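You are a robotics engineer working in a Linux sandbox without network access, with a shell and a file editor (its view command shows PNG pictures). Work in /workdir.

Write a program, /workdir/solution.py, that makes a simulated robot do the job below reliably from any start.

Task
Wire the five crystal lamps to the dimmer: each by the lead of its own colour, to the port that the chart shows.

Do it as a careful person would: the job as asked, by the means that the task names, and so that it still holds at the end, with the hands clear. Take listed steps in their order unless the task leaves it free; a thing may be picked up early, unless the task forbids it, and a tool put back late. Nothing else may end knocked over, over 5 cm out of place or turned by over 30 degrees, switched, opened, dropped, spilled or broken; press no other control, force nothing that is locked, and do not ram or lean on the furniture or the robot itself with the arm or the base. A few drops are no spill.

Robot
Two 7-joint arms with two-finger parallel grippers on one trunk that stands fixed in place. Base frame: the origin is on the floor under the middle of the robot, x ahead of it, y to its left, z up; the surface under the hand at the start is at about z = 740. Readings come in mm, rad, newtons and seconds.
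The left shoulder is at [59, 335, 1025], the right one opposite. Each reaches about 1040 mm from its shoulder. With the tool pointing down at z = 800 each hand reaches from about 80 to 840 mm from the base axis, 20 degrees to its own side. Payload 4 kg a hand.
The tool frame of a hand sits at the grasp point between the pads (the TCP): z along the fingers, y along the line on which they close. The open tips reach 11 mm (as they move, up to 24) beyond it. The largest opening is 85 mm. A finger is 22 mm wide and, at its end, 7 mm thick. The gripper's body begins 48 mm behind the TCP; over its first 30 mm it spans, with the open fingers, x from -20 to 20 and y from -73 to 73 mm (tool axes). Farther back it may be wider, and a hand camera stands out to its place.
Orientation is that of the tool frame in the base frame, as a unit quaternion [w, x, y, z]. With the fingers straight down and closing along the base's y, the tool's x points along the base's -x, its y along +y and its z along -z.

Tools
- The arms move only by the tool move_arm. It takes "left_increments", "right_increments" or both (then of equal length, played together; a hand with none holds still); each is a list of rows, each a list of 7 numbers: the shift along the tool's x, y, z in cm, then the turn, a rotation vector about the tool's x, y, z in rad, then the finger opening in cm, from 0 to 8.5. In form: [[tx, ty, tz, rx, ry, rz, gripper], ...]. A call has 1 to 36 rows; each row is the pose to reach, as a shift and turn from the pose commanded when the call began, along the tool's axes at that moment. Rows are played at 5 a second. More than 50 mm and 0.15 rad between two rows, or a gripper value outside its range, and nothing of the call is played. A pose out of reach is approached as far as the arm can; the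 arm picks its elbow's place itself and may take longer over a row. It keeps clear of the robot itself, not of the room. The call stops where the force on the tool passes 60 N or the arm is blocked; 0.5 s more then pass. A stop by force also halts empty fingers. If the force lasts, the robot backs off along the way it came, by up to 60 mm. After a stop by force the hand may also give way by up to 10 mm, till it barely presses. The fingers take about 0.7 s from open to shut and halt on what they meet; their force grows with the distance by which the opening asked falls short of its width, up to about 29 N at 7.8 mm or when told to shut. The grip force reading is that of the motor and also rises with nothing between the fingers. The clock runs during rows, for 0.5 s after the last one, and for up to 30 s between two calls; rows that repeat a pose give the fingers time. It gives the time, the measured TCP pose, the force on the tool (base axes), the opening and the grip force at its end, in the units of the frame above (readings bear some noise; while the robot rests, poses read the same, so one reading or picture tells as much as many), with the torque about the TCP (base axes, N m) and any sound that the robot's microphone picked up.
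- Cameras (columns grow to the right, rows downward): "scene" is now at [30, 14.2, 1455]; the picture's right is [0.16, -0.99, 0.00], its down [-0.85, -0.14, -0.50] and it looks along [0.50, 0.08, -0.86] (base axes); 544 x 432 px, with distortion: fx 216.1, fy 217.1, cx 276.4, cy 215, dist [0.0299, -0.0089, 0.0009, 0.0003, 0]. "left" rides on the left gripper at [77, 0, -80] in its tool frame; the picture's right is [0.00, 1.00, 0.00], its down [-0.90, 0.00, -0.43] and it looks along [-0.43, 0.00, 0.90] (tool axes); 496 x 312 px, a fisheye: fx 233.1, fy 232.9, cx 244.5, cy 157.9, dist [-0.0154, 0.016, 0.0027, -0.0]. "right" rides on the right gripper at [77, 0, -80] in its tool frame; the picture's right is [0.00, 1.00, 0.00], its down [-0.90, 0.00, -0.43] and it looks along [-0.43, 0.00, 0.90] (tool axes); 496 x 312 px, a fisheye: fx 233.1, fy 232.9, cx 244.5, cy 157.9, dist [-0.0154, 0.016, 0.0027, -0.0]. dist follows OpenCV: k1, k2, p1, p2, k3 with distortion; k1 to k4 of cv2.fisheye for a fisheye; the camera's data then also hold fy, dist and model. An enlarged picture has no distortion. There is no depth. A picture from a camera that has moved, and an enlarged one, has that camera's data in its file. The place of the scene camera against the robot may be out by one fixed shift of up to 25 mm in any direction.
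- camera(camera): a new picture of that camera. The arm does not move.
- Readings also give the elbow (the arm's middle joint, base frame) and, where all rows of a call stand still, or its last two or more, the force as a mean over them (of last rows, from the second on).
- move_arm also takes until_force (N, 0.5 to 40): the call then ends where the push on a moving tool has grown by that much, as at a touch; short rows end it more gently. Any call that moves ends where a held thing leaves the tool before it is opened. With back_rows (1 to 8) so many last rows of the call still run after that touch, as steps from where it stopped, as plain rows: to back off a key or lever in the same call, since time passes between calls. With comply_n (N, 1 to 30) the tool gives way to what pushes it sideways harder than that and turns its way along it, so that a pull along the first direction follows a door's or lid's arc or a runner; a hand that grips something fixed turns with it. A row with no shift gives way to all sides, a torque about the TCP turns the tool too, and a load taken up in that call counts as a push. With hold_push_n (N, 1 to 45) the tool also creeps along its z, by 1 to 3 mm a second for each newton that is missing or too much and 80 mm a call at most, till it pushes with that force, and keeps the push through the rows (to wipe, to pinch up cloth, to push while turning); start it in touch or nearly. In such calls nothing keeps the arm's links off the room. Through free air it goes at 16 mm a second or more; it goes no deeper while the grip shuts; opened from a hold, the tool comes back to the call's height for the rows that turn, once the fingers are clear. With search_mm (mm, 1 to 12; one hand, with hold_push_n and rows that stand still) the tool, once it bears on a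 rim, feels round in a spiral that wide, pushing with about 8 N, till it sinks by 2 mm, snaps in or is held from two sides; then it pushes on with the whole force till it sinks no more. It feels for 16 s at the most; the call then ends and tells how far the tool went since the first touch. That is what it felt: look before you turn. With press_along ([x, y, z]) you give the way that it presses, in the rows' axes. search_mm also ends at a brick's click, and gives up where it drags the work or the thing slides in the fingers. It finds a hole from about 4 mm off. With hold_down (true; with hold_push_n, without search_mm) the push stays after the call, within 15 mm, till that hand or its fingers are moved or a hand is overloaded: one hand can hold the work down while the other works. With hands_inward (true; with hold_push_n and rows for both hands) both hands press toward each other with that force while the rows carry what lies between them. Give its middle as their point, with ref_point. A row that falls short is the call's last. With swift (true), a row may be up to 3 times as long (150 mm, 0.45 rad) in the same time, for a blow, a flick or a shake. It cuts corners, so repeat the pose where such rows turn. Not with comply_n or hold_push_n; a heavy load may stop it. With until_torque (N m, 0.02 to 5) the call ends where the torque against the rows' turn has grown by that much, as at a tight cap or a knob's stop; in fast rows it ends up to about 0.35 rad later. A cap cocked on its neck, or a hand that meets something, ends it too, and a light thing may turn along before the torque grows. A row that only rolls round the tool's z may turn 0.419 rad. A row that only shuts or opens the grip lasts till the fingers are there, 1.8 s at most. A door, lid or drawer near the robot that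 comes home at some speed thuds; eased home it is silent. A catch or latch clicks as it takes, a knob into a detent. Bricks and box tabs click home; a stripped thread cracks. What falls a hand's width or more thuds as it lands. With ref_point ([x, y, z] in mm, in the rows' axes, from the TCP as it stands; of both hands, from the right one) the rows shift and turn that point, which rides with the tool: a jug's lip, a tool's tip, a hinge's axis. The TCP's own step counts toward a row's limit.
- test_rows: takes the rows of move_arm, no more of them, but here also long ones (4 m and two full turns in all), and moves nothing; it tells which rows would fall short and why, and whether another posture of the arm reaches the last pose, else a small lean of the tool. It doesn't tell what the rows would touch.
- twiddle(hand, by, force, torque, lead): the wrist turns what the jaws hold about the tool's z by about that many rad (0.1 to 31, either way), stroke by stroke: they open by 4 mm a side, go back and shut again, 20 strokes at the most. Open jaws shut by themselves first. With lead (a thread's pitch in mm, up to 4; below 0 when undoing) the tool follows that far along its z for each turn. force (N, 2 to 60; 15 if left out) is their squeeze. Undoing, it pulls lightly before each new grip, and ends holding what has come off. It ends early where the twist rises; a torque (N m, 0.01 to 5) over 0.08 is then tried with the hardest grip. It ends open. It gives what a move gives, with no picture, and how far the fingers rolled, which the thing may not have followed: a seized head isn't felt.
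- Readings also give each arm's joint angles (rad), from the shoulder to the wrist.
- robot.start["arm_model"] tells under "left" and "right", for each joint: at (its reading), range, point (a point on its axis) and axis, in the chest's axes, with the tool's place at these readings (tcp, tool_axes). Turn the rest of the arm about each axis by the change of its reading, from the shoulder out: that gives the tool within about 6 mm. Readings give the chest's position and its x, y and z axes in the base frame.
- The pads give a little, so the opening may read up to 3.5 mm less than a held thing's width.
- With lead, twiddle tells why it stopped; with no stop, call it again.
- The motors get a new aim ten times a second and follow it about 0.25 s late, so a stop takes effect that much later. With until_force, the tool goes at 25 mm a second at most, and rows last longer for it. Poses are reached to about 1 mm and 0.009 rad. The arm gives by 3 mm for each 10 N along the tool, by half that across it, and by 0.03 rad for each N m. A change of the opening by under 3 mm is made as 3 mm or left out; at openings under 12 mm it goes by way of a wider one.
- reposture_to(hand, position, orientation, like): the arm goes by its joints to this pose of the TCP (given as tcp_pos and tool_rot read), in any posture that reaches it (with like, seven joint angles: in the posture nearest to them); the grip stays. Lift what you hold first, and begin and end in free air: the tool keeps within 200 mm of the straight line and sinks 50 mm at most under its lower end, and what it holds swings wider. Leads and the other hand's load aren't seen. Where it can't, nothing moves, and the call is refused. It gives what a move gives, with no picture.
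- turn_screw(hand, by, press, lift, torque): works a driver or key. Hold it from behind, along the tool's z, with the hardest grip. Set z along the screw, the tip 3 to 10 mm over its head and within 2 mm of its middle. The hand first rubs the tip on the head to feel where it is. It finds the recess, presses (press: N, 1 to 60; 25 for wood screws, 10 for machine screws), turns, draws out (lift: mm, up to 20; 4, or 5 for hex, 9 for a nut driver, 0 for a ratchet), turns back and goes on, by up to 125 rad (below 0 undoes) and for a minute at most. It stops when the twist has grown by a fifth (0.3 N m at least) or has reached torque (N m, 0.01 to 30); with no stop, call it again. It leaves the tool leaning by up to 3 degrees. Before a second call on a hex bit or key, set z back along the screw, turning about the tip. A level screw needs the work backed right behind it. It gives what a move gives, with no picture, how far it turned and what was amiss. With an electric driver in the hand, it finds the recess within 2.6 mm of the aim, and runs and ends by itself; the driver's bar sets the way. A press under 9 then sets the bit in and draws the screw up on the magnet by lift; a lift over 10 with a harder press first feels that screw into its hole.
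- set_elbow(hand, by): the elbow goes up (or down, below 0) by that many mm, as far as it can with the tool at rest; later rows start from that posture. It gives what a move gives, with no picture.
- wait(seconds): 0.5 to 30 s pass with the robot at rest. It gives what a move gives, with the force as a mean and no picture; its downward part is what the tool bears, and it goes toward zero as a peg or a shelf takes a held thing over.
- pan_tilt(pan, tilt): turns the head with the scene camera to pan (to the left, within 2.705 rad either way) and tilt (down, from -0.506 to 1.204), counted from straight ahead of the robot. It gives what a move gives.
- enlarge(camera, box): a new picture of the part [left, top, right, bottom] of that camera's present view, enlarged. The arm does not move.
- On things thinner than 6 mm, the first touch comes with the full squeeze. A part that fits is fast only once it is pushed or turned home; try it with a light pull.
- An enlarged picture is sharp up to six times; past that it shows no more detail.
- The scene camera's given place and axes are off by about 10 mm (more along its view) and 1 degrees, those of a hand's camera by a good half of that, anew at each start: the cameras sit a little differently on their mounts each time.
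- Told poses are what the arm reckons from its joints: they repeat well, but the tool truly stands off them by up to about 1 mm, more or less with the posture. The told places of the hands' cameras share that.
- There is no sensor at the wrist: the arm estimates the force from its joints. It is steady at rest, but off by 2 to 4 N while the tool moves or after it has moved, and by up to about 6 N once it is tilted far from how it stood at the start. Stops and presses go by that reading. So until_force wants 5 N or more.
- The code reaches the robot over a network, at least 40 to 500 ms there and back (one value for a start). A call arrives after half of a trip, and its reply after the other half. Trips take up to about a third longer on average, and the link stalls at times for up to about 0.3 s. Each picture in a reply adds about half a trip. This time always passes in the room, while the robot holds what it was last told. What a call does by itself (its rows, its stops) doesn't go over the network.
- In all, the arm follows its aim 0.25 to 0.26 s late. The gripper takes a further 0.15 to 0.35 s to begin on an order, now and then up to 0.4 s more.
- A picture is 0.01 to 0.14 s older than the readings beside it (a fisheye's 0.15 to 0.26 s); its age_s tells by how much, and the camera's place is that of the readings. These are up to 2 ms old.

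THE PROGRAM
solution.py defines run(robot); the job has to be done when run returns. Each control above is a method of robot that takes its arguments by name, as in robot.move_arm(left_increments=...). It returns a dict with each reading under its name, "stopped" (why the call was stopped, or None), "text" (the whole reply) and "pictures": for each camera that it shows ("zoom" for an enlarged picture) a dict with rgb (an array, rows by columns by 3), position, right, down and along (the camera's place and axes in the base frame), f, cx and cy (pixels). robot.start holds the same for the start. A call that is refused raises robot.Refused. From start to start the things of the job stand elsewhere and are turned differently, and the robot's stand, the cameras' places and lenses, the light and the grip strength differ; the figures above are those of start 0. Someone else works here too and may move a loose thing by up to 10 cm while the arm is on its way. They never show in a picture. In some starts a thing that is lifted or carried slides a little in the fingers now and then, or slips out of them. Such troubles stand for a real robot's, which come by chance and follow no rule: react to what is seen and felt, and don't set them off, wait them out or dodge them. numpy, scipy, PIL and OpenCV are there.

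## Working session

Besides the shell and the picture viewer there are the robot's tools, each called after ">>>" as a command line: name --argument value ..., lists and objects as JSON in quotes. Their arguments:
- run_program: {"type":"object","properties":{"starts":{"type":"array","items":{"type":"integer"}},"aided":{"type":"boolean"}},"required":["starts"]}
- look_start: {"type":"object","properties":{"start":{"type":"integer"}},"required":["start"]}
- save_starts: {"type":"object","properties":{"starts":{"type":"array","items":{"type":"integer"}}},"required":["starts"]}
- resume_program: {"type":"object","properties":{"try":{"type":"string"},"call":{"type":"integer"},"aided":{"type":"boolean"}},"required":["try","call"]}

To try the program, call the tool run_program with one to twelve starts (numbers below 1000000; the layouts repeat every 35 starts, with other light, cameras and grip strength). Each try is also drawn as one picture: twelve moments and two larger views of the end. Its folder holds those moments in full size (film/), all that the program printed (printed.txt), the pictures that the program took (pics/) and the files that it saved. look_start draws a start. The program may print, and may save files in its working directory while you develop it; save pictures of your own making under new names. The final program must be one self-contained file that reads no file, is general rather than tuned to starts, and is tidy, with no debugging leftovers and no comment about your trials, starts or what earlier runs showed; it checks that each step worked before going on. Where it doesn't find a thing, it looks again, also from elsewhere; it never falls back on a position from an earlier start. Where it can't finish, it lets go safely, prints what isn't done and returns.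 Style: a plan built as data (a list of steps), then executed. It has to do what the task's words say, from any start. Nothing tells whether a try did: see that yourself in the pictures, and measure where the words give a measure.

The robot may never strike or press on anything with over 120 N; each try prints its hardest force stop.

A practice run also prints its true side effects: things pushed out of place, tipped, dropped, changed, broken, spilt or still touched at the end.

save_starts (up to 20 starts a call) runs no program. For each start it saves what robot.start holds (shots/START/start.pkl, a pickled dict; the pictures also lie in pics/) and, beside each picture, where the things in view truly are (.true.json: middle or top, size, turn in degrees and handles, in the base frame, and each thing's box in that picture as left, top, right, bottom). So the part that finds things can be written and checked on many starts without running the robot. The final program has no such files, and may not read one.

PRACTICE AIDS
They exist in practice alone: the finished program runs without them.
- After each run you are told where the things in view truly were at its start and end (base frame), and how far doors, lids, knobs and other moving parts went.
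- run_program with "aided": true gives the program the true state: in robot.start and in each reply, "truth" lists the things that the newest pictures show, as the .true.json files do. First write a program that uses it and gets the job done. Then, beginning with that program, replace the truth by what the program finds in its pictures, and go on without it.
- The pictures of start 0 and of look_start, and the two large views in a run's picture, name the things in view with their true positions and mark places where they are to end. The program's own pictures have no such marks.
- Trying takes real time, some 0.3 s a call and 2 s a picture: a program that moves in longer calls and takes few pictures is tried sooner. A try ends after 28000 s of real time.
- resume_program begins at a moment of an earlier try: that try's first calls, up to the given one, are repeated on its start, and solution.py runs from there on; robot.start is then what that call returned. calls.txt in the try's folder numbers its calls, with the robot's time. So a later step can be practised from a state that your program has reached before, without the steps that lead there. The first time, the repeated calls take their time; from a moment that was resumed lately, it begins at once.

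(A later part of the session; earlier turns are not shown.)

```bash
cd /workdir && cat src/h_job.py
```

```text
# ---------------------------------------------------------------------------------- the job

def dragged(cord, yaws):
    """A cord on the table, drawn by its first point toward each of these headings: how far, and where it lies."""
    links = np.linalg.norm(np.diff(cord, axis=0), axis=1)
    points = np.repeat(cord[:, None], len(yaws), 1)
    for draw in range(10, 221, 10):
        points[0] += [10 * heading(yaw) for yaw in yaws]
        for k, link in enumerate(links):
            step = points[k + 1] - points[k]
            points[k + 1] = points[k] + step * link / np.maximum(link, np.linalg.norm(step, axis=1, keepdims=True))
        if draw >= 50 and draw % 20:
            yield draw, points


class Job(Workplace):
    """Wiring the leads. Each move of a plug begins with a fresh look at the whole table."""

    def __init__(self, robot):
        super().__init__(robot)
        self.failures = []

    def strikes(self, what, place):
        """How often this has failed at about this place."""
        return sum(what == failed and flat_distance(place.centre, point) < 20 for failed, point in self.failures)

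    @contextmanager
    def attempt(self, what, place):
        try:
            yield
        except Trouble:
            self.failures.append((what, place.centre.copy()))
            raise

    def seats(self, colour):
        return [self.seat(end) for end in self.ends if end.colour == colour and end.plugged]

    def open_ends(self, *colours):
        return [end for end in self.ends if end.colour in colours and not end.plugged]

    # -- choosing

    def order(self):
        """The colours in an order in which few leads are drawn from under others or laid over loose plugs."""
        table = self.overview()
        lying = {colour: [plug.centre[1] for plug in table.plugs(colour, [])] for colour in COLOURS}
        covered = {colour: table.crossings(colour) for colour in COLOURS}

        def harm(first, later):
            sockets = [self.seat(end).centre[1] for end in self.open_ends(first)]
            passed = sum(min(span) < y < max(span) for y in lying[later] for span in (sockets, sockets + lying[first]))
            return passed + 6 * (covered[first][later] > covered[later][first])

        harms = {pair: harm(*pair) for pair in permutations(COLOURS, 2)}
        return min(permutations(COLOURS), key=lambda order: sum(harms[pair] for pair in combinations(order, 2)))

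    def next_move(self, plugs, ends):
        """Which plug goes to which socket now: so that the lead is not crossed over itself, nor its other plug dragged."""
        def cost(move):
            plug, end = move
            target = self.seat(end)
            total = 100 * sum(self.strikes(hand, target) for hand in HANDS)
            total += 150 * sum(self.strikes(what, plug) for what in ("look", "firm", "light", "pull"))
            for other, rest in product(plugs, ends):
                if other is not plug and rest is not end:
                    side = np.clip((plug.centre[1] - other.centre[1]) / 40, -1, 1)
                    total += 400 * max(0, -side * np.sign(target.centre[1] - self.seat(rest).centre[1]))
                    total += np.clip(5 * (35 - side * (target.centre[1] - other.centre[1])), 0, 400)
                    total += 0.4 * flat_distance(target.centre, other.centre)
            return total

        return min(product(plugs, ends), key=cost)

    def pushers(self, end):
        """The best grips to push a plug into this end's socket: in reach, upright, and clear of its neighbours.

        At the dimmer, the hand keeps and leans to its own side, which leaves room for the other one.
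        """
        costs = {}
        for hand, tilt, roll in product(HANDS, TILTS, (0, 0.2, -0.2, 0.4, -0.4, 0.6, -0.6)):
            grip = Grip(hand, tilt, roll=roll)
            poses = [grip.pose(self.seat(end, back)) for back in (-12, 10, 30)]
            if self.rig.reaches(hand, poses[0], -0.2):
                gap = self.clearance(hand, poses + [shifted(poses[-1], 34 * UP)], 22, self.fixture(end))
                lean, across = (-0.2 * SIDE[hand], SIDE[hand] * (3 - end.port) < 0) if end.port else (0.0, False)
                costs[grip] = 900 * tilt + 400 * abs(roll - lean) + 15 * max(0, 12 - gap) + 200 * across
        return sorted((grip for grip in costs if costs[grip] < min(costs.values()) + 70), key=costs.get)

    def approach(self, plug, end, hands=HANDS):
        """The best grip with which one of these hands gets at this plug, if any does."""
        ways, seat, pushers = [], self.seat(end), self.pushers(end)
        for hand, tilt, turn in product(hands, TILTS, (0, 0.2, -0.2, 0.4, -0.4, np.pi)):
            grip = Grip(hand, tilt, "firm", turn)
            if self.can_take(grip, plug):
                strain = max(0, 80 + self.rig.overreach(hand, *grip.pose(seat))) + 120 * self.strikes(hand, seat)
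                cost = min(strain, 400) if grip.among(pushers) else 900
                ways.append((cost + 900 * tilt + 150 * abs(turn), grip))
        return min(ways, key=lambda way: way[0], default=(0, None))[1]

    def choose_grip(self, plug, near, grip):
        """The firm grip if nothing is in its way, or a light one above cords that lie beside the plug, or None."""
        options = [(near.in_the_way(plug, grip.opening / 2 + 8) + 50 * self.strikes("firm", plug), grip),
                   (14 + 3 * near.in_the_way(plug, 6) + 50 * self.strikes("light", plug), replace(grip, kind="light", rise=4.5)),
                   (70 + 100 * self.strikes("pull", plug), None)]
        note("  options", [cost for cost, _ in options])  #dev
        return min(options, key=lambda option: option[0])[1]

    # -- picking up

    def hover(self, colour, place, grip):
        """Look at a place on a lead from just above it. Returns the picture and the surroundings."""
        self.go(grip.hand, shifted(grip.pose(place), HOVER * UP), opening=grip.opening, rest=1)
        shot = self.rig.look(grip.hand, block(place.centre, place.yaw, (-70, 55), (-58, 58)))
        return shot, Surroundings(shot, colour, place, self.fixtures)

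    def examine(self, colour, plug, grip):
        """Returns how this plug truly lies, and its surroundings."""
        shot, near = self.hover(colour, plug, grip)
        found = [(score - flat_distance(seen.centre, plug.centre) / 60, seen) for score, seen in spot_plugs(near.view, near.like)]
        if not found:
            raise Trouble(f"the {colour} plug is not where it was seen")
        seen = max(found, key=lambda option: option[0])[1]
        seen, filled = fit_plug(shot, Tones(shot.rgb, shot.scale(plug.centre)).likeness(colour), seen)
        note("examine", colour, grip, "head", plug, "fine", seen, filled, truth(shot, colour, seen))  #dev
        if filled < max(0.45, 0.65 - 0.1 * self.strikes("look", plug)):
            raise Trouble(f"the {colour} plug could not be made out")
        return seen, near

    def holds(self, grip):
        """Whether the opening is that of one plug, or of one cord, between the pads."""
        low, high = (1.2, 4.8) if grip.kind == "cord" else (12.3, 14.8)
        return self.rig.opening[grip.hand] == 0 and low < self.rig.width(grip.hand) < high

    def check_hold(self, colour, grip, plug):
        """See that the plug is between the fingers, with no other cord on it. Returns the picture and its offsets."""
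        shot = self.rig.look(grip.hand, block(plug.centre, plug.yaw, (-40, 45), (-22, 22)))
        shift, pitch = plug_offsets(shot, colour, plug)
        share = min(strange_share(shot, colour, place) for place in (plug, plug.advanced(shift)))
        note("  hold", self.rig.width(grip.hand), share, shift, np.degrees(pitch), truth(shot, colour, plug))  #dev
        if not self.holds(grip) or share > 0.1:
            raise Trouble(f"the {colour} plug does not sit cleanly in the fingers")
        return shot, shift, pitch

    def grasp(self, colour, place, grip, again=True):
        """Shut the open fingers on a plug or a cord; anew, if a plug proves to be off their middle.

        Returns the grip as it was made, and where the plug is.
        """
        rig, hand, pose = self.rig, grip.hand, grip.pose(place)
        rig.move(hand, pose, step=8, rest=1, until_force=15)
        if rig.pose(hand)[0][2] - pose[0][2] > 3:
            note("  high", rig.pose(hand)[0] - pose[0], rig.force(hand), str(rig.reading["stopped"])[:60])  #dev
            raise Trouble("the fingers did not get down to the table")
        rig.move(hand, opening=0.0)
        miss = place.frame @ (rig.pose(hand)[0] - pose[0])
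        note("  shut", grip, rig.width(hand), rig.force(hand), miss)  #dev
        made, shift = replace(grip, turn=0.0 if grip.forward else np.pi, rise=grip.rise + miss[2]), 0.0
        try:
            if not self.holds(grip):
                raise Trouble(f"the {colour} lead was not gripped cleanly")
            if grip.kind != "cord" and grip.forward:
                place = Plug(place.centre + miss[1] * place.frame[1], heading(place.yaw + grip.turn))
                _, shift, pitch = self.check_hold(colour, grip, place)
                made = replace(made, pitch=pitch if grip.kind == "firm" and abs(pitch) > 0.03 else 0.0)
        except Trouble:
            rig.move(hand, opening=grip.opening)
            raise
        if again and grip.kind == "firm" and abs(shift - 0.5) > 3:
            rig.move(hand, opening=CAGE)
            return self.grasp(colour, place.advanced(shift), replace(grip, turn=0.0), False)
        return made, place

    def seize(self, colour, place, grip):
        """Come down from above on a plug or a cord and grasp it. Returns the grip as it was made."""
        self.rig.travel(grip.hand, shifted(grip.pose(place), 40 * UP), opening=grip.opening, until_force=15)
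        return self.grasp(colour, place, grip)[0]

    def lift(self, grip, way_out=(0, 0, 0)):
        """Draw a gripped plug from under what lies on its nose, and lift it."""
        up = shifted(self.rig.aim[grip.hand], 6 * UP)
        out = shifted(up, way_out)
        self.rig.travel(grip.hand, up, out, shifted(out, (54 if grip.kind == "firm" else 18) * UP),
                        until_force=SNAG_FORCE + 2)

    # -- laying down

    def free_spot(self, table, plug, grip, end, takers):
        """A bare place where this grip can lay the plug, and where one of the takers can get at it."""
        own = table.mask[end.colour] & (np.linalg.norm(table.view.points - plug.centre, axis=-1) > 110)
        room, seat, options = table.room(table.others(end.colour) | own), self.seat(end), []
        centres = at_height(self.dimmer.centre, PLUG_Z) + list(product(range(-230, -39, 12), range(-480, 481, 12), [0]))
        effort = ((0.5 if grip.kind == "firm" else 0.8) * np.linalg.norm(centres - plug.centre, axis=1)
                  + 0.25 * np.linalg.norm(centres - seat.centre, axis=1) + np.maximum(0, (plug.centre - centres) @ plug.axis))
        for home in self.seats(end.colour):
            effort += 3 * np.maximum(0, np.linalg.norm(centres - home.centre, axis=1) - 0.7 * LEAD)
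        for what, point in self.failures:
            effort += 150 * (what == end.colour) * (np.linalg.norm(centres - point, axis=1) < 45)
        for yaw in np.unique(np.round(np.r_[-0.4, 0, 0.4, wrap(plug.yaw + np.array([-1.2, -0.6, 0, 0.6, 1.2]))], 1)):
            gaps = table.view.at(room, centres[:, None] + np.outer((-35, -20, -5, 10, 22), heading(yaw))).min(1)
            costs = (effort + 4 * np.maximum(0, 36 - gaps) + 25 * np.maximum(0, 24 - gaps)
                     + 50 * abs(yaw) + 30 * abs(wrap(yaw - plug.yaw)))
            options += [(cost, Plug(centre, heading(yaw))) for cost, centre in zip(costs, centres) if cost < 900]
        spots = [spot for _, spot in sorted(options, key=lambda option: option[0])]
        for wanted in (takers, []):
            for spot in spots:
                near = [replace(spot, centre=spot.centre + [14, y, 0]) for y in (-15, 15)]
                if self.can_take(grip, spot, (0, 60)) and (not wanted or any(
                        all(self.can_take(replace(taker, roll=0.0), place) for place in near) for taker in wanted)):
                    return spot
        return plug

    def lay_down(self, grip, *spots, opening=24.0):
        """Put what the hand holds down at the first of these spots that its lead lets it get to, or else where it is."""
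        rig, hand, grip = self.rig, grip.hand, replace(grip, pitch=0.0)
        for pose in map(grip.pose, spots):
            far = flat_distance(rig.aim[hand][0], pose[0]) > 110 or rig.aim[hand][0][2] > 810
            try:
                if rig.width(hand) > 1:
                    self.carry(hand, shifted(pose, (60 if far and grip.kind != "cord" else 24) * UP))
                break
            except Trouble as trouble:
                note("  lay_down", trouble, rig.force(hand))  #dev
        if rig.width(hand) > 1:
            position = rig.aim[hand][0]
            below = grip.pose(grip.held(*rig.aim[hand]))
            below = at_height(below[0], pose[0][2] + 1.5), below[1]
            while self.clearance(hand, [below], grip.opening) < 0:
                below = shifted(below, [-10, 0, 0])
            rig.move(hand, (at_height(below[0], position[2]), below[1]), below, until_force=SNAG_FORCE)
        rig.move(hand, opening=opening)

    def retake(self, colour, grip, *spots):
        """Set the plug down between the barely opened fingers, and lift it with a new, firm grip. Returns that grip."""
        if not self.holds(grip):
            raise Trouble(f"the {colour} plug has slipped out")
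        self.lay_down(grip, *spots, opening=CAGE)
        plug = replace(grip, pitch=0.0).held(*self.rig.pose(grip.hand))
        if plug.centre[2] > PLUG_Z + 8:
            raise Trouble(f"the {colour} plug could not be set down")
        grip, _ = self.grasp(colour, replace(plug, centre=at_height(plug.centre, PLUG_Z)), Grip(grip.hand, grip.tilt))
        self.lift(grip)
        return grip

    # -- freeing a plug

    def pulls(self, table, colour, plug):
        """Ways to draw a plug to a bare place by its cord: (cost, grip, place on the cord, where to pull that)."""
        cord = table.trail(colour, plug.centre + 14 * plug.axis)
        others, homes = table.others(colour), self.seats(colour)
        apart, room, inland = table.distance(others), table.room(others), table.room(False)
        yaws = np.arange(20) * np.pi / 10
        for length in range(48, len(cord) - 15, 12):
            tangent = cord[length - 12] - cord[length + 12]
            place = Plug(cord[length], tangent / np.linalg.norm(tangent))
            gap = table.view.at(apart, cord[length - 15:length + 16]).min()
            grips = [Grip(hand, tilt, "cord", turn) for turn, tilt, hand in product((0, np.pi), TILTS, HANDS)]
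            grips = list(islice((grip for grip in grips if self.can_take(grip, place)), 3))
            if gap < 7 or not grips or any(flat_distance(place.centre, home.centre) < 90 for home in homes):
                continue
            for draw, points in dragged(cord[length::-12], yaws):
                axes = (points[-1] - points[-4]) / np.linalg.norm(points[-1] - points[-4], axis=1, keepdims=True)
                spots = points[-1] - 15 * axes
                space = np.min([table.view.at(room, spots + ahead * axes) for ahead in (-25, 0, 20)], 0)
                costs = (0.3 * length + 0.4 * draw + 15 * max(0, 22 - gap) + 300 * self.strikes("cord", place)
                         + 10 * np.maximum(0, 30 - space) + 40 * np.arccos(np.clip(axes[:, 0], -1, 1))
                         + 12 * np.maximum(0, 50 - np.linalg.norm(spots - plug.centre, axis=1))
                         + 200 * (table.view.at(inland, points[0]) < 5))
                for home in homes:
                    slack = max(LEAD - length - 80, flat_distance(place.centre, home.centre))
                    costs[np.linalg.norm(points[0] - home.centre, axis=1) > slack] = np.inf
                for k in np.argsort(costs)[:3]:
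                    turn = np.clip(wrap(yaws[k] + np.pi - place.yaw), -0.6, 0.6)
                    goal = Plug(points[0, k].copy(), heading(place.yaw + turn))
                    yield from [(costs[k] + 10 * n, grip, place, goal) for n, grip in enumerate(grips) if costs[k] < np.inf]

    def draw_out(self, table, colour, plug):
        """Pull a plug that can't be gripped where it lies to a bare place."""
        ways = sorted(self.pulls(table, colour, plug), key=lambda way: way[0])
        self.failures.append(("pull", plug.centre.copy()))
        cost, grip, place, goal = next((way for way in ways if self.can_take(way[1], way[3], (0, 24))), (None,) * 4)
        note("DRAW", colour, plug, cost, grip, place, goal)  #dev
        if grip is None:
            raise Trouble(f"the {colour} plug can't be got at")
        self.park(*[hand for hand in HANDS if hand != grip.hand])
        with self.attempt("cord", place):
            _, near = self.hover(colour, place, grip)
            cord = near.cord_near(place)
            note("  cord", cord, cord and near.in_the_way(cord, grip.opening / 2 + 8))  #dev
            if (cord is None or not self.can_take(grip, cord)
                    or near.in_the_way(cord, grip.opening / 2 + 8) > 12 * self.strikes("pull", plug)):
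                raise Trouble(f"the {colour} cord does not lie free there")
            grip = self.seize(colour, cord, grip)
            self.rig.move(grip.hand, shifted(self.rig.aim[grip.hand], 18 * UP), until_force=SNAG_FORCE)
            self.lay_down(grip, goal, cord)

    # -- plugging in

    def sight_socket(self, end, grip):
        """Measure this end's socket from above, with the plug in the hand, on a line of sight past the fingers."""
        rig, hand, fixture = self.rig, grip.hand, self.fixture(end)
        socket = fixture.socket(end.port or 3)
        side, looks = np.sign(rig.pose(hand)[0][1] - socket[1]) or 1.0, 0
        for up, aside in product((90, 110, 135, 160), (28 * side, -28 * side, 45 * side)):
            position, axes = shifted(grip.pose(self.seat(end, 34)), up * UP + aside * leftward(fixture.yaw))
            position = rig.within_reach(hand, position, axes)
            eye, target = rig.mount[hand][0], (socket - position) @ axes
            _, beside, beyond = eye + (target - eye) * eye[0] / (eye[0] - target[0])
            if looks == 3 or self.clearance(hand, [(position, axes)], 14) < 8 or beyond < FINGERTIP + 8 and abs(beside) < 28:
                continue
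            self.carry(hand, (position, axes))
            if not self.holds(grip):
                raise Trouble(f"the {end.colour} plug has slipped out")
            note("  sight", str(end), up, aside, beside, beyond)  #dev
            if self.measure_socket(hand, fixture, end.port or 3):
                return
            looks += 1
        raise Trouble(f"the socket for {end} is not where it was seen")

    def line_up(self, end, grip):
        """With the plug just before its socket, measure once more how far to the side the hole lies."""
        fixture = self.fixture(end)
        shot, *_ = self.check_hold(end.colour, grip, grip.held(*self.rig.pose(grip.hand)))
        misses = (shot.hit(socket_marks(shot, fixture), SOCKET_Z) - fixture.socket(end.port or 3)) @ fixture.frame.T
        note("  lined", misses, self.rig.force(grip.hand))  #dev
        for miss in misses:
            if np.linalg.norm(miss) < 7:
                fixture.centre = fixture.centre + miss[1] * fixture.frame[1]
                break

    def push_again(self, end, grip, plug, held, thrusts):
        """Grasp a plug that sits in its socket and push it, once for each thrust, until it snaps."""
        self.rig.heard.discard("snap")
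        for thrust in thrusts:
            self.rig.move(grip.hand, opening=CAGE)
            _, plug = self.grasp(end.colour, plug, grip)
            push = Push(self.rig, grip, plug)
            push.press(0.0, 0.0, 2.0 if held else BEARING, thrust)
            note("  AGAIN", str(end), push.snapped, push.depth)  #dev
            plug = plug.advanced(push.depth)
            self.fixture(end).centre += max(0.0, (plug.centre - self.seat(end).centre) @ plug.axis - 2) * plug.axis
            if push.snapped:
                end.home = True
                break

    def plug_in(self, end, grip):
        """Feel the pin into its socket and push it home. The hand lets go if the plug stays in."""
        rig, hand, fixture = self.rig, grip.hand, self.fixture(end)
        self.sight_socket(end, grip)
        self.go(hand, shifted(grip.pose(self.seat(end, 30)), 34 * UP), until_force=SNAG_FORCE)
        rig.travel(hand, grip.pose(self.seat(end, 23)), until_force=SNAG_FORCE, rest=1)
        with self.steadied(end, grip) as held:
            self.line_up(end, grip)
            push = Push(rig, grip, self.seat(end))
            rig.heard.discard("snap")
            try:
                for up in (0.3, 3.0, -2.4):
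                    mouth = push.enter(up)
                    if mouth is not None:
                        push.press(mouth + 6.5, up, 2.0 if held else BEARING, 10.0)
                        end.plugged = push.snapped or push.sticks()
                        break
                note("  RESULT", str(end), grip.hand, push.snapped, "depth", push.depth, "stuck", end.plugged, "roll", grip.roll)  #dev
                if end.plugged and not push.snapped:
                    self.push_again(end, grip, self.seat(end, 2 - push.depth), held, (12.0, 14.0, 16.0))
                elif end.plugged and not held:
                    fixture.centre = fixture.centre + max(0.0, push.depth - 3) * fixture.frame[0]
            finally:
                end.home = push.snapped
                end.plugged |= end.home
                if end.plugged:
                    rig.move(hand, opening=22.0)
                else:
                    push.through((min(-23, push.depth), 0, 0))

    def press_home(self, end, thrust):
        """Go back to a plug that sits in its socket and push it. Returns whether it snapped."""
        rig, seat, grip = self.rig, self.seat(end, 4), self.pushers(end)[0]
        self.park(OTHER[grip.hand])
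        self.go(grip.hand, shifted(grip.pose(seat), 50 * UP - 10 * seat.axis), opening=22.0)
        rig.travel(grip.hand, shifted(grip.pose(seat), 25 * UP), grip.pose(seat), until_force=SNAG_FORCE)
        with self.steadied(end, grip) as held:
            try:
                self.push_again(end, grip, seat, held, [thrust])
            finally:
                rig.move(grip.hand, opening=22.0)
        self.rise(grip.hand)
        note("PRESSED", str(end), "snap" in rig.heard)  #dev
        return "snap" in rig.heard

    # -- whole leads

    def advance(self, table, colour):
        """Bring one loose plug of this lead to a socket, or to a place from which it can be taken there."""
        plugs = table.plugs(colour, self.seats(colour), lambda plug: 0.25 * self.strikes("pull", plug))
        note("loose", colour, plugs)  #dev
        if not plugs:
            raise Trouble(f"no loose {colour} plug was found")
        plug, end = self.next_move(plugs, self.open_ends(colour))
        grip = self.approach(plug, end) if self.strikes("look", plug) <= self.strikes("pull", plug) else None
        if grip:
            with self.attempt("look", plug):
                seen, near = self.examine(colour, plug, grip)
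                if abs(wrap(seen.yaw - plug.yaw)) > 0.6 and self.approach(seen, end, [grip.hand]):
                    seen, near = self.examine(colour, seen, self.approach(seen, end, [grip.hand]))
            plug, grip = seen, self.approach(seen, end, [grip.hand])
        grip = grip and self.choose_grip(plug, near, grip)
        if grip is None:
            return self.draw_out(table, colour, plug)
        with self.attempt(grip.kind, plug):
            grip = self.seize(colour, plug, grip)
        self.deliver(table, plug, end, grip, -near.way_out(plug) * plug.axis)

    def deliver(self, table, plug, end, grip, way_out):
        """Take a gripped plug to its socket if this hand can push it in there, or else to where another can take it."""
        pushers = self.pushers(end)
        self.failures += [(end.colour, plug.centre), (grip.kind, plug.centre)]
        try:
            self.lift(grip, way_out)
            for again in range(3 if grip.among(pushers) else 0):
                if again or grip.kind == "light":
                    spot = self.free_spot(table, plug, grip, end, [])
                    note("  retake", spot)  #dev
                    self.failures.append((end.colour, spot.centre))
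                    grip = self.retake(end.colour, grip, spot, plug)
                self.failures.append((grip.hand, self.seat(end).centre))
                self.plug_in(end, grip.among(pushers))
                if end.plugged:
                    break
        finally:
            if self.rig.opening[grip.hand] == 0:
                spot = self.free_spot(table, plug, grip, end, pushers)
                note("  spot", spot)  #dev
                self.lay_down(grip, spot, plug)

    def connect(self, colour):
        """Plug both ends of this lead in."""
        for _ in range(14):
            try:
                if self.open_ends(colour):
                    save_state(self, colour)  #dev
                    table = self.overview()
                    self.advance(table, colour)
            except (Trouble, self.rig.robot.Refused) as trouble:
                note("TROUBLE", trouble)  #dev
                print(f"Looking again: {trouble}")
        if self.open_ends(colour):
            raise Trouble(f"the {colour} lead is not fully plugged in")

    def inspect(self):
        """Look over all connections, and push the plugs that may not be home: after a pop, it may be any."""
        self.overview()
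        for end in self.ends:
            if end.plugged and not end.home:
                self.press_home(end, 14.0)
        if "pop" in self.rig.heard:
            any(self.press_home(end, 0.0) for end in self.ends if end.plugged)
            self.rig.heard.discard("pop")
            self.overview()


# ---------------------------------------------------------------------------------- the plan

@dataclass
class Step:
    name: str
    action: callable
    tries: int = 1
    essential: bool = False


def preparation(job):
    return [Step("find the dimmer and the lamps", job.survey, 2, True),
            Step("read the chart", job.study_chart, 2, True),
            *[Step(f"calibrate the {hand} camera", partial(job.calibrate, hand), 3, True) for hand in HANDS],
            Step("align the head camera", job.align_head, 3, True)]


def wiring(job):
    """All leads, then an inspection; the later rounds only mend what is still or again undone."""
    leads = [Step(f"connect the {colour} lead", partial(job.connect, colour)) for colour in job.order()]
    return 3 * (leads + [Step("inspect the connections", job.inspect, 2)])


def execute(plan, errors):
    for step in plan:
        for left in reversed(range(step.tries)):
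            try:
                step.action()
                break
            except errors as trouble:
                note("STEP", step.name, trouble)  #dev
                print(f"Could not {step.name}: {trouble}")
                if step.essential and not left:
                    raise


def run(robot):
    job, errors = Job(_hook(robot)), (Trouble, robot.Refused)
    try:
        execute(preparation(job), errors)
        execute(wiring(job), errors)
    except errors as trouble:
        print(f"Giving up: {trouble}")
    execute([Step("clear the hands", job.park, 2)], errors)
    undone = [str(end) for end in job.ends if not end.home] if job.ends else ["any of the wiring"]
    print("Not done: " + "; ".join(undone) if undone else "All five lamps are wired.")
    note("END", undone); print(_log["t"], _log["calls"])  #dev
```

```bash
cd /workdir && cat src/d_find.py
```

```text
# ---------------------------------------------------------------------------------- finding things

@dataclass
class Fixture:
    """A lamp or the dimmer: the middle of its sockets, and the heading in which plugs go in."""
    centre: np.ndarray
    yaw: float
    is_dimmer: bool = False

    @property
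    def frame(self):
        return np.array([heading(self.yaw), leftward(self.yaw), UP])

    def socket(self, port=3):
        return self.centre + (3 - port) * PORT_PITCH * leftward(self.yaw)

    def boxes(self):
        """Spans ahead of, left of and above its centre that enclose it."""
        if self.is_dimmer:
            return [((0, 110), (-100, 100), (-30, 38))]
        return [((0, 130), (-39, 39), (-30, 26)), ((40, 130), (-45, 45), (26, 172))]

    def shows_hole(self, shots):
        """Whether the head camera's pictures show a lamp's dark hole about where it should be."""
        light = Tones(Map.level(shots, self.centre, (-22, 22), (-22, 22)).rgb).light
        return hole_depth(light)[10:-10, 10:-10].max() > 0.18

    def distance(self, points):
        local = (points - self.centre) @ self.frame.T
        return np.min([np.linalg.norm(local - np.clip(local, *np.array(box).T), axis=-1)
                       for box in self.boxes()], 0)


@dataclass
class Plug:
    """A plug: the middle of its body, and the unit vector from there to its pin."""
    centre: np.ndarray
    axis: np.ndarray

    @property
    def yaw(self):
        return float(np.arctan2(self.axis[1], self.axis[0]))

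    @property
    def frame(self):
        return np.array([self.axis, leftward(self.yaw), UP])

    def advanced(self, distance):
        return Plug(self.centre + distance * self.axis, self.axis)


def find_dimmer(shots):
    """The dimmer in the head camera's pictures: a dark box, placed by its front foot."""
    view = Map.level(shots, np.array([0.0, 0.0, TABLE]), (300, 1100), (-600, 600), cell=2.0)
    tones = Tones(view.rgb)
    dark = (tones.light < tones.table_light - 0.55) & (tones.strength < 0.4) & view.shown
    dark = morph(morph(dark, cv2.MORPH_CLOSE, 6), cv2.MORPH_OPEN, 22)
    best = None
    for contour in cv2.findContours(dark.astype(np.uint8), cv2.RETR_EXTERNAL, cv2.CHAIN_APPROX_NONE)[0]:
        corners = view.world(cv2.boxPoints(cv2.minAreaRect(contour)))
        a, b = min(zip(corners, np.roll(corners, 1, 0)), key=lambda edge: edge[0][0] + edge[1][0])
        area = cv2.contourArea(contour) * view.cell ** 2
        misfit = abs(np.linalg.norm(a - b) / 215 - 1) + abs(area / 37000 - 1)
        if misfit < 0.7 and (best is None or misfit < best[0]):
            left = (a - b) * np.sign(a[1] - b[1])
            best = misfit, Fixture(at_height((a + b) / 2, SOCKET_Z), float(np.arctan2(-left[0], left[1])), True)


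def refine_dimmer(shots, dimmer):
    """The dimmer placed by its row of rings and the ends of its foot, near a rough estimate."""
    view = Map.level(shots, dimmer.centre, (-70, 60), (-170, 170), dimmer.yaw, cell=0.5)
    tones = Tones(view.rgb)
    ring = np.sort(around(tones.light, circle(9.0, 8)), 0)[:5].mean(0)
    ringness = np.maximum(ring - np.maximum(tones.light, around(tones.light, circle(19.0, 12)).max(0)), -0.1)
    dark = ramp(tones.table_light - tones.light, 0.4, 0.8)
    ahead, left, turn = np.array(list(product(range(-18, 19), range(-40, 41), np.arange(-0.16, 0.17, 0.016)))).T
    centres = dimmer.centre + np.outer(ahead, heading(dimmer.yaw)) + np.outer(left, leftward(dimmer.yaw))
    lefts = np.stack([-np.sin(dimmer.yaw + turn), np.cos(dimmer.yaw + turn), 0 * turn], -1)
    scores = sum(view.at(ringness, centres + k * PORT_PITCH * lefts) for k in range(-2, 3))
    for offset, weight in ((-112, -0.3), (-92, 0.3), (92, 0.3), (112, -0.3)):
        scores += weight * view.at(dark, centres + offset * lefts - 25 * UP)
    best = int(np.argmax(scores))
    return Fixture(centres[best], dimmer.yaw + turn[best], True)


def top_print(shots, dimmer, spare=0):
    """A grey map of the print on the dimmer's top, and of so much more all round it."""
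    spans = (4 - spare, 104 + spare), (-94 - spare, 94 + spare)
    view = Map.level(shots, at_height(dimmer.centre, DIMMER_TOP), *spans, dimmer.yaw, cell=2.0)
    return cv2.GaussianBlur(view.rgb.mean(-1), (0, 0), 1.0)


def follow_dimmer(shots, dimmer, pattern):
    """The dimmer, found by this pattern of its top near where it stood; None if it is not seen."""
    best, spare = (0.6, None), 140
    for turn in sorted(np.arange(-16, 17) * 0.05, key=abs):
        turned = replace(dimmer, yaw=dimmer.yaw + turn)
        match = cv2.matchTemplate(top_print(shots, turned, spare), pattern, cv2.TM_CCOEFF_NORMED)
        _, score, _, (column, row) = cv2.minMaxLoc(match)
        if score > best[0]:
            best = score, replace(turned, centre=dimmer.centre + [2 * row - spare, 2 * column - spare, 0] @ turned.frame)
        if score > 0.92:
            break
    return best[1]


def shows_plug(shots, seat, colour):
    """Whether the head camera's pictures show a plug of this colour at this seat."""
    tones = Tones(Map.level(shots, seat.centre + 4 * UP, (-90, 10), (-40, 40), seat.yaw).rgb)
    like = tones.likeness(colour) if colour in HUES else (tones.light > tones.table_light - 0.4) * (tones.strength < 0.45)
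    return cv2.blur(like.astype(np.float32), (7, 13))[88:93, 32:49].max() > 0.6


def hole_depth(light):
    """How much darker each point of a map is than the even ground all round it."""
    stone = around(light, circle(8.0, 12))
    return stone.min(0) - cv2.GaussianBlur(light, (0, 0), 1.0) - 0.5 * stone.std(0)


def find_lamps(shots, dimmer, colours=COLOURS):
    """Lamps by colour in the head camera's pictures: a dark hole in grey stone, under a crystal."""
    view = Map.level(shots, dimmer.centre, (-190, 190), (-680, 680))
    tones = Tones(view.rgb)
    depth, stone = hole_depth(tones.light), around(tones.light, circle(8.0, 12))
    plain = cv2.blur(tones.strength, (21, 21)) < 0.33
    depth[~(plain & morph(view.shown, cv2.MORPH_ERODE, 20)) | (stone.min(0) < tones.table_light - 0.6)] = 0
    depth[dimmer.distance(view.points) < 12] = 0
    peaks = np.argwhere((depth > 0.22) & (depth == morph(depth, cv2.MORPH_DILATE, 41)))
    if len(peaks) < len(colours):
        return {}
    lamps = [Fixture(hole, face_heading(shots, hole, np.arange(-0.8, 0.8, 0.02))) for hole in view.world(peaks[:, ::-1])]
    crystal = np.array([[[72.0, y, z] for y in range(-36, 37, 2)] for z in range(44, 90, 2)])
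    table = Tones(view.rgb[view.shown][None, ::7])
    scores = np.zeros((len(colours), len(lamps)))
    for k, lamp in enumerate(lamps):
        rgb, shown = colours_at(shots, lamp.centre + crystal @ lamp.frame)
        log = np.log(rgb + 10)
        chroma = np.dstack([log[..., 0] - log[..., 1], log[..., 2] - log[..., 1]])
        strength = np.linalg.norm(chroma, axis=-1)
        for i, colour in enumerate(colours):
            if colour == "white":
                like = (strength < 0.3) & (log.mean(-1) > table.table_light - 0.1)
                share = 0.5 * (like & shown).mean() - (strength > 0.4).mean()
            else:
                share = ((chroma @ HUES[colour] > np.maximum(0.35, 0.8 * strength)) & shown).mean()
            scores[i, k] = min(share, 0.4) + 0.5 * depth[tuple(peaks[k])] if share > 0.1 else -1.0
    return {colours[i]: lamps[k] for i, k in zip(*linear_sum_assignment(-scores)) if scores[i, k] > 0}


def face_heading(shots, hole, yaws, across=(-31, 31), top=24):
    """Of these headings, the one at which the foot and top edges of the face round a hole run level."""
    heights = np.concatenate([np.arange(-36, -23, 0.5), np.arange(top - 8, top + 9, 0.5)])
    scores = []
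    for yaw in yaws:
        face = hole + heights[:, None, None] * UP + np.linspace(*across, 63)[:, None] * leftward(yaw)
        above, below = (np.log(colours_at(shots, face + rise * UP)[0] + 10) for rise in (0.8, -0.8))
        step = np.sort(above - below, 1)[:, 14:-14].mean(1)
        contrast = np.linalg.norm(step, axis=-1) + 2 * step.std(-1)
        scores.append(contrast[heights < 0].max() + contrast[heights > 0].max())
    return float(yaws[np.argmax(ndimage.gaussian_filter1d(scores, 0.025 / (yaws[1] - yaws[0])))])


def read_chart(shot):
    """The port of each colour: the chart has one bar for each, with port 1 at the top."""
    tones = Tones(shot.rgb)
    unit = shot.f / 950
    bars = {}
    for colour in HUES:
        mask = tones.likeness(colour) > 0.5
        thin = (mask & ~morph(morph(mask, cv2.MORPH_OPEN, 17 * unit), cv2.MORPH_DILATE, 5)).astype(np.uint8)
        long = cv2.morphologyEx(thin, cv2.MORPH_OPEN, np.ones((max(2, int(3 * unit)), int(24 * unit)), np.uint8))
        count, _, stats, centres = cv2.connectedComponentsWithStats(long)
        bars[colour] = [(centres[k], stats[k]) for k in range(1, count) if stats[k, 2] > 45 * unit]
    for choice in product(*bars.values()):
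        middles = np.array([centre for centre, _ in choice])
        gaps = np.diff(np.sort(middles[:, 1]))
        steps = np.round(gaps / max(np.median(gaps), 1.0) - 0.1).clip(1)
        pitch = gaps.sum() / steps.sum()
        if (np.ptp(middles[:, 0]) > 50 * unit or steps.sum() > 4 or not 25 * unit < pitch < 70 * unit
                or np.abs(gaps / steps / pitch - 1).max() > 0.25):
            continue
        order = np.argsort(middles[:, 1])
        ports = 1 + np.concatenate([[0], np.cumsum(steps)])
        if steps.sum() == 3:
            # The white bar is the first or the last: a dark number plate above tells which.
            top, stats = choice[order[0]]
            plate = np.array([stats[0] - 0.5 * pitch, top[1] - 1.05 * pitch]) + circle(0.3 * pitch, 16)
            ports += np.median(sample(tones.light, plate)) < tones.table_light - 0.5
        chart = {list(HUES)[k]: int(port) for k, port in zip(order, ports)}
        chart["white"] = 15 - sum(chart.values())
        return chart
    return None


def spot_plugs(view, like):
    """Plugs on a level map with this likeness to their colour: (score, Plug), the clearest first."""
    cell = view.cell
    thick = cv2.blur(like, (int(9 / cell),) * 2) > 0.62
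    slim = cv2.blur(like, (int(45 / cell),) * 2) < 0.5
    stride = int(round(1.5 / cell))
    seeds = stride * np.argwhere((morph(thick, cv2.MORPH_DILATE, 9 / cell) & slim)[::stride, ::stride])[:, ::-1]
    if not len(seeds):
        return []
    parts = [(1.0, like, product(range(-13, 14, 3), (-4.5, 0, 4.5))),
             (-1.0, like, product(range(-12, 13, 6), (-12, 12))),
             (-0.5, like, product((19, 22, 26), (-4, 4))),
             (-0.3, like, product((-21, -26), (-7, 7))),
             (-0.3, morph(like, cv2.MORPH_DILATE, 7 / cell), product((29, 33, 37), (0,))),
             (0.5, morph(like, cv2.MORPH_DILATE, 3 / cell), product((-19, -23, -27, -31, -35), (0,)))]
    parts = [(weight, layer, np.array(list(points), float)) for weight, layer, points in parts]
    yaws = np.arange(48) * np.pi / 24
    scores = np.zeros((len(yaws), len(seeds)))
    for k, yaw in enumerate(yaws):
        turn = np.array([heading(yaw), leftward(yaw)]) @ view.basis.T / cell
        for weight, layer, points in parts:
            scores[k] += weight * sample(layer, seeds[:, None] + points @ turn).mean(1)
    found = []
    while scores.max() > 0.8:
        k, i = np.unravel_index(np.argmax(scores), scores.shape)
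        found.append((float(scores[k, i]), Plug(view.world(seeds[i]), heading(yaws[k]))))
        along = np.abs((view.world(seeds) - found[-1][1].centre) @ np.array([heading(yaws[k]), leftward(yaws[k])]).T)
        scores[:, (along[:, 0] < 30) & (along[:, 1] < 11)] = 0
    return found



class Table:
    """The table as the head camera sees it: where its top is, and where each colour lies."""

    def __init__(self, shots, dimmer, fixtures):
        self.view = view = Map.level(shots, at_height(dimmer.centre, PLUG_Z), (-380, 130), (-620, 620))
        tones = Tones(view.rgb)
        self.hidden = view.hidden_by(fixtures)
        free = view.shown & ~self.hidden
        bare = free & (tones.strength < 0.13) & (np.abs(tones.light - tones.table_light) < 0.5)
        bare = largest_part(morph(morph(bare, cv2.MORPH_OPEN, 5), cv2.MORPH_CLOSE, 15))
        self.top = morph(morph(bare, cv2.MORPH_CLOSE, 45), cv2.MORPH_OPEN, 45)
        wood = morph(morph(tones.chroma @ HUES["orange"] > 0.16, cv2.MORPH_OPEN, 33), cv2.MORPH_CLOSE, 71)
        free &= view.covered(view.points[::4, ::4][self.top[::4, ::4]]) & ~morph(wood, cv2.MORPH_DILATE, 15)
        fronts = np.any([view.covered(block(f.centre, f.yaw, (0, 20), *f.boxes()[0][1:])) for f in fixtures], 0)
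        self.like, self.mask = {}, {}
        for colour in COLOURS:
            like = tones.likeness(colour) * (free | fronts & (colour in HUES))
            self.mask[colour] = without_specks(morph(like > 0.35, cv2.MORPH_OPEN, 3), 25)
            if colour in HUES and self.mask[colour].any():
                like *= ramp(tones.strength / np.percentile(tones.strength[self.mask[colour]], 85), 0.35, 0.65)
            self.like[colour] = like

    def others(self, colour):
        return np.any([mask for other, mask in self.mask.items() if other != colour], 0)

    def room(self, taken):
        """For each point of the map, how far it is from what is taken and from the table's edges."""
        return cv2.distanceTransform((self.top & np.logical_not(taken)).astype(np.uint8), cv2.DIST_L2, 3)

    def trail(self, colour, start):
        """Points along a lead, from near this start to its farthest visible part, through under other leads."""
        own, others = self.mask[colour], self.others(colour)
        bridges = morph(others | self.hidden, cv2.MORPH_DILATE, 7) & (self.distance(own) < 28)
        cells = 2 * np.argwhere((morph(own, cv2.MORPH_DILATE, 7) | bridges)[::2, ::2])
        points, seen = self.view.world(cells[:, ::-1]), own[tuple(cells.T)]
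        gaps = np.where(seen, np.linalg.norm(points - at_height(start, PLUG_Z), axis=1), np.inf)
        if not seen.any() or gaps.min() > 30:
            return np.zeros((0, 3))
        cost = np.where(seen, 1 + 1 / (0.3 + self.distance(~own)[tuple(cells.T)]), np.where(others[tuple(cells.T)], 3, 5))
        a, b = cKDTree(cells).query_pairs(4.6, output_type="ndarray").T
        weights = np.linalg.norm(cells[a] - cells[b], axis=1) * (cost[a] + cost[b])
        graph = sparse.coo_matrix((weights, (a, b)), shape=(len(cells),) * 2)
        far, before = dijkstra(graph, directed=False, indices=np.argmin(gaps), return_predecessors=True)
        way = [np.argmax(np.where(seen & np.isfinite(far), far, -1))]
        while before[way[-1]] >= 0:
            way.append(before[way[-1]])
        way = ndimage.gaussian_filter1d(points[way[::-1]], 1.0, axis=0, mode="nearest")
        run = np.r_[0, np.cumsum(np.linalg.norm(np.diff(way, axis=0), axis=1))]
        return np.stack([np.interp(np.arange(run[-1]), run, way[:, k]) for k in range(3)], -1)

    @staticmethod
    def distance(mask):
        return cv2.distanceTransform((~mask).astype(np.uint8), cv2.DIST_L2, 3)

    def pieces(self, colour):
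        """The trails, a point for each mm, of the visible pieces of this lead."""
        rest, found = self.mask[colour].copy(), []
        while rest.sum() > 150 and len(found) < 3:
            largest = largest_part(rest)
            way = self.trail(colour, self.view.world(np.argwhere(largest)[0, ::-1]))
            way = self.trail(colour, way[-1]) if len(way) else way
            rest &= ~largest
            if len(way) > 70 and not any(flat_distance(way[0], end) < 10 for other in found for end in other[[0, -1]]):
                found.append(way)
                line = np.zeros(rest.shape, np.uint8)
                cv2.polylines(line, [np.round(self.view.pixel(way)).astype(np.int32)], False, 1, 25)
                rest &= line == 0
        return found

    def plugs(self, colour, seats, doubt=lambda plug: 0.0):
        """The loose plugs of a lead that has these plugs home: by their shape, or as the free ends of its cord."""
        spotted = spot_plugs(self.view, self.like[colour])
        found = [(score, plug) for score, plug in spotted if score > 1.0 and len(self.trail(colour, plug.centre)) > 60]
        inland = self.room(False)
        for way in [piece[::order] for piece in self.pieces(colour) for order in (1, -1)]:
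            guess = Plug(way[15], (way[6] - way[36]) / np.linalg.norm(way[6] - way[36]))
            fitting = [(score, plug) for score, plug in spotted
                       if flat_distance(plug.centre, guess.centre) < 16 and plug.axis @ guess.axis > 0.7]
            score, plug = fitting[0] if fitting else (0.8, guess)
            beyond = way[0] + np.array([14 * heading(guess.yaw + turn) for turn in np.arange(-1.2, 1.3, 0.2)])
            score += 0.2 - 0.5 * self.view.at(self.mask[colour], beyond).max()
            found.append((score + min(0.0, self.view.at(inland, way[:1])[0] / 30 - 0.5), plug))
        homes = [self.view.world(self.view.pixel(seat.centre)) for seat in seats]
        plugs = []
        for _, plug in sorted(found, key=lambda option: doubt(option[1]) - option[0]):
            if (all(flat_distance(plug.centre, other.centre) > 12 for other in plugs)
                    and all(flat_distance(plug.centre + ahead * plug.axis, home) > 21 for home in homes for ahead in (0, 25))):
                plugs.append(plug)
        return plugs[:2 - len(seats)]

    def crossings(self, colour):
        """For each colour, how many mm of this lead it covers."""
        ways = np.concatenate(self.pieces(colour) + [np.zeros((0, 3))])
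        return {other: int((self.view.at(self.mask[other], ways) > 0.5).sum()) for other in COLOURS}


def without_specks(mask, area):
    labels, _ = ndimage.label(mask, np.ones((3, 3)))
    return mask & (np.bincount(labels.ravel())[labels] >= area)


def largest_part(mask):
    labels, _ = ndimage.label(mask)
    return labels == 1 + np.argmax(np.bincount(labels[mask] - 1, minlength=1))
```

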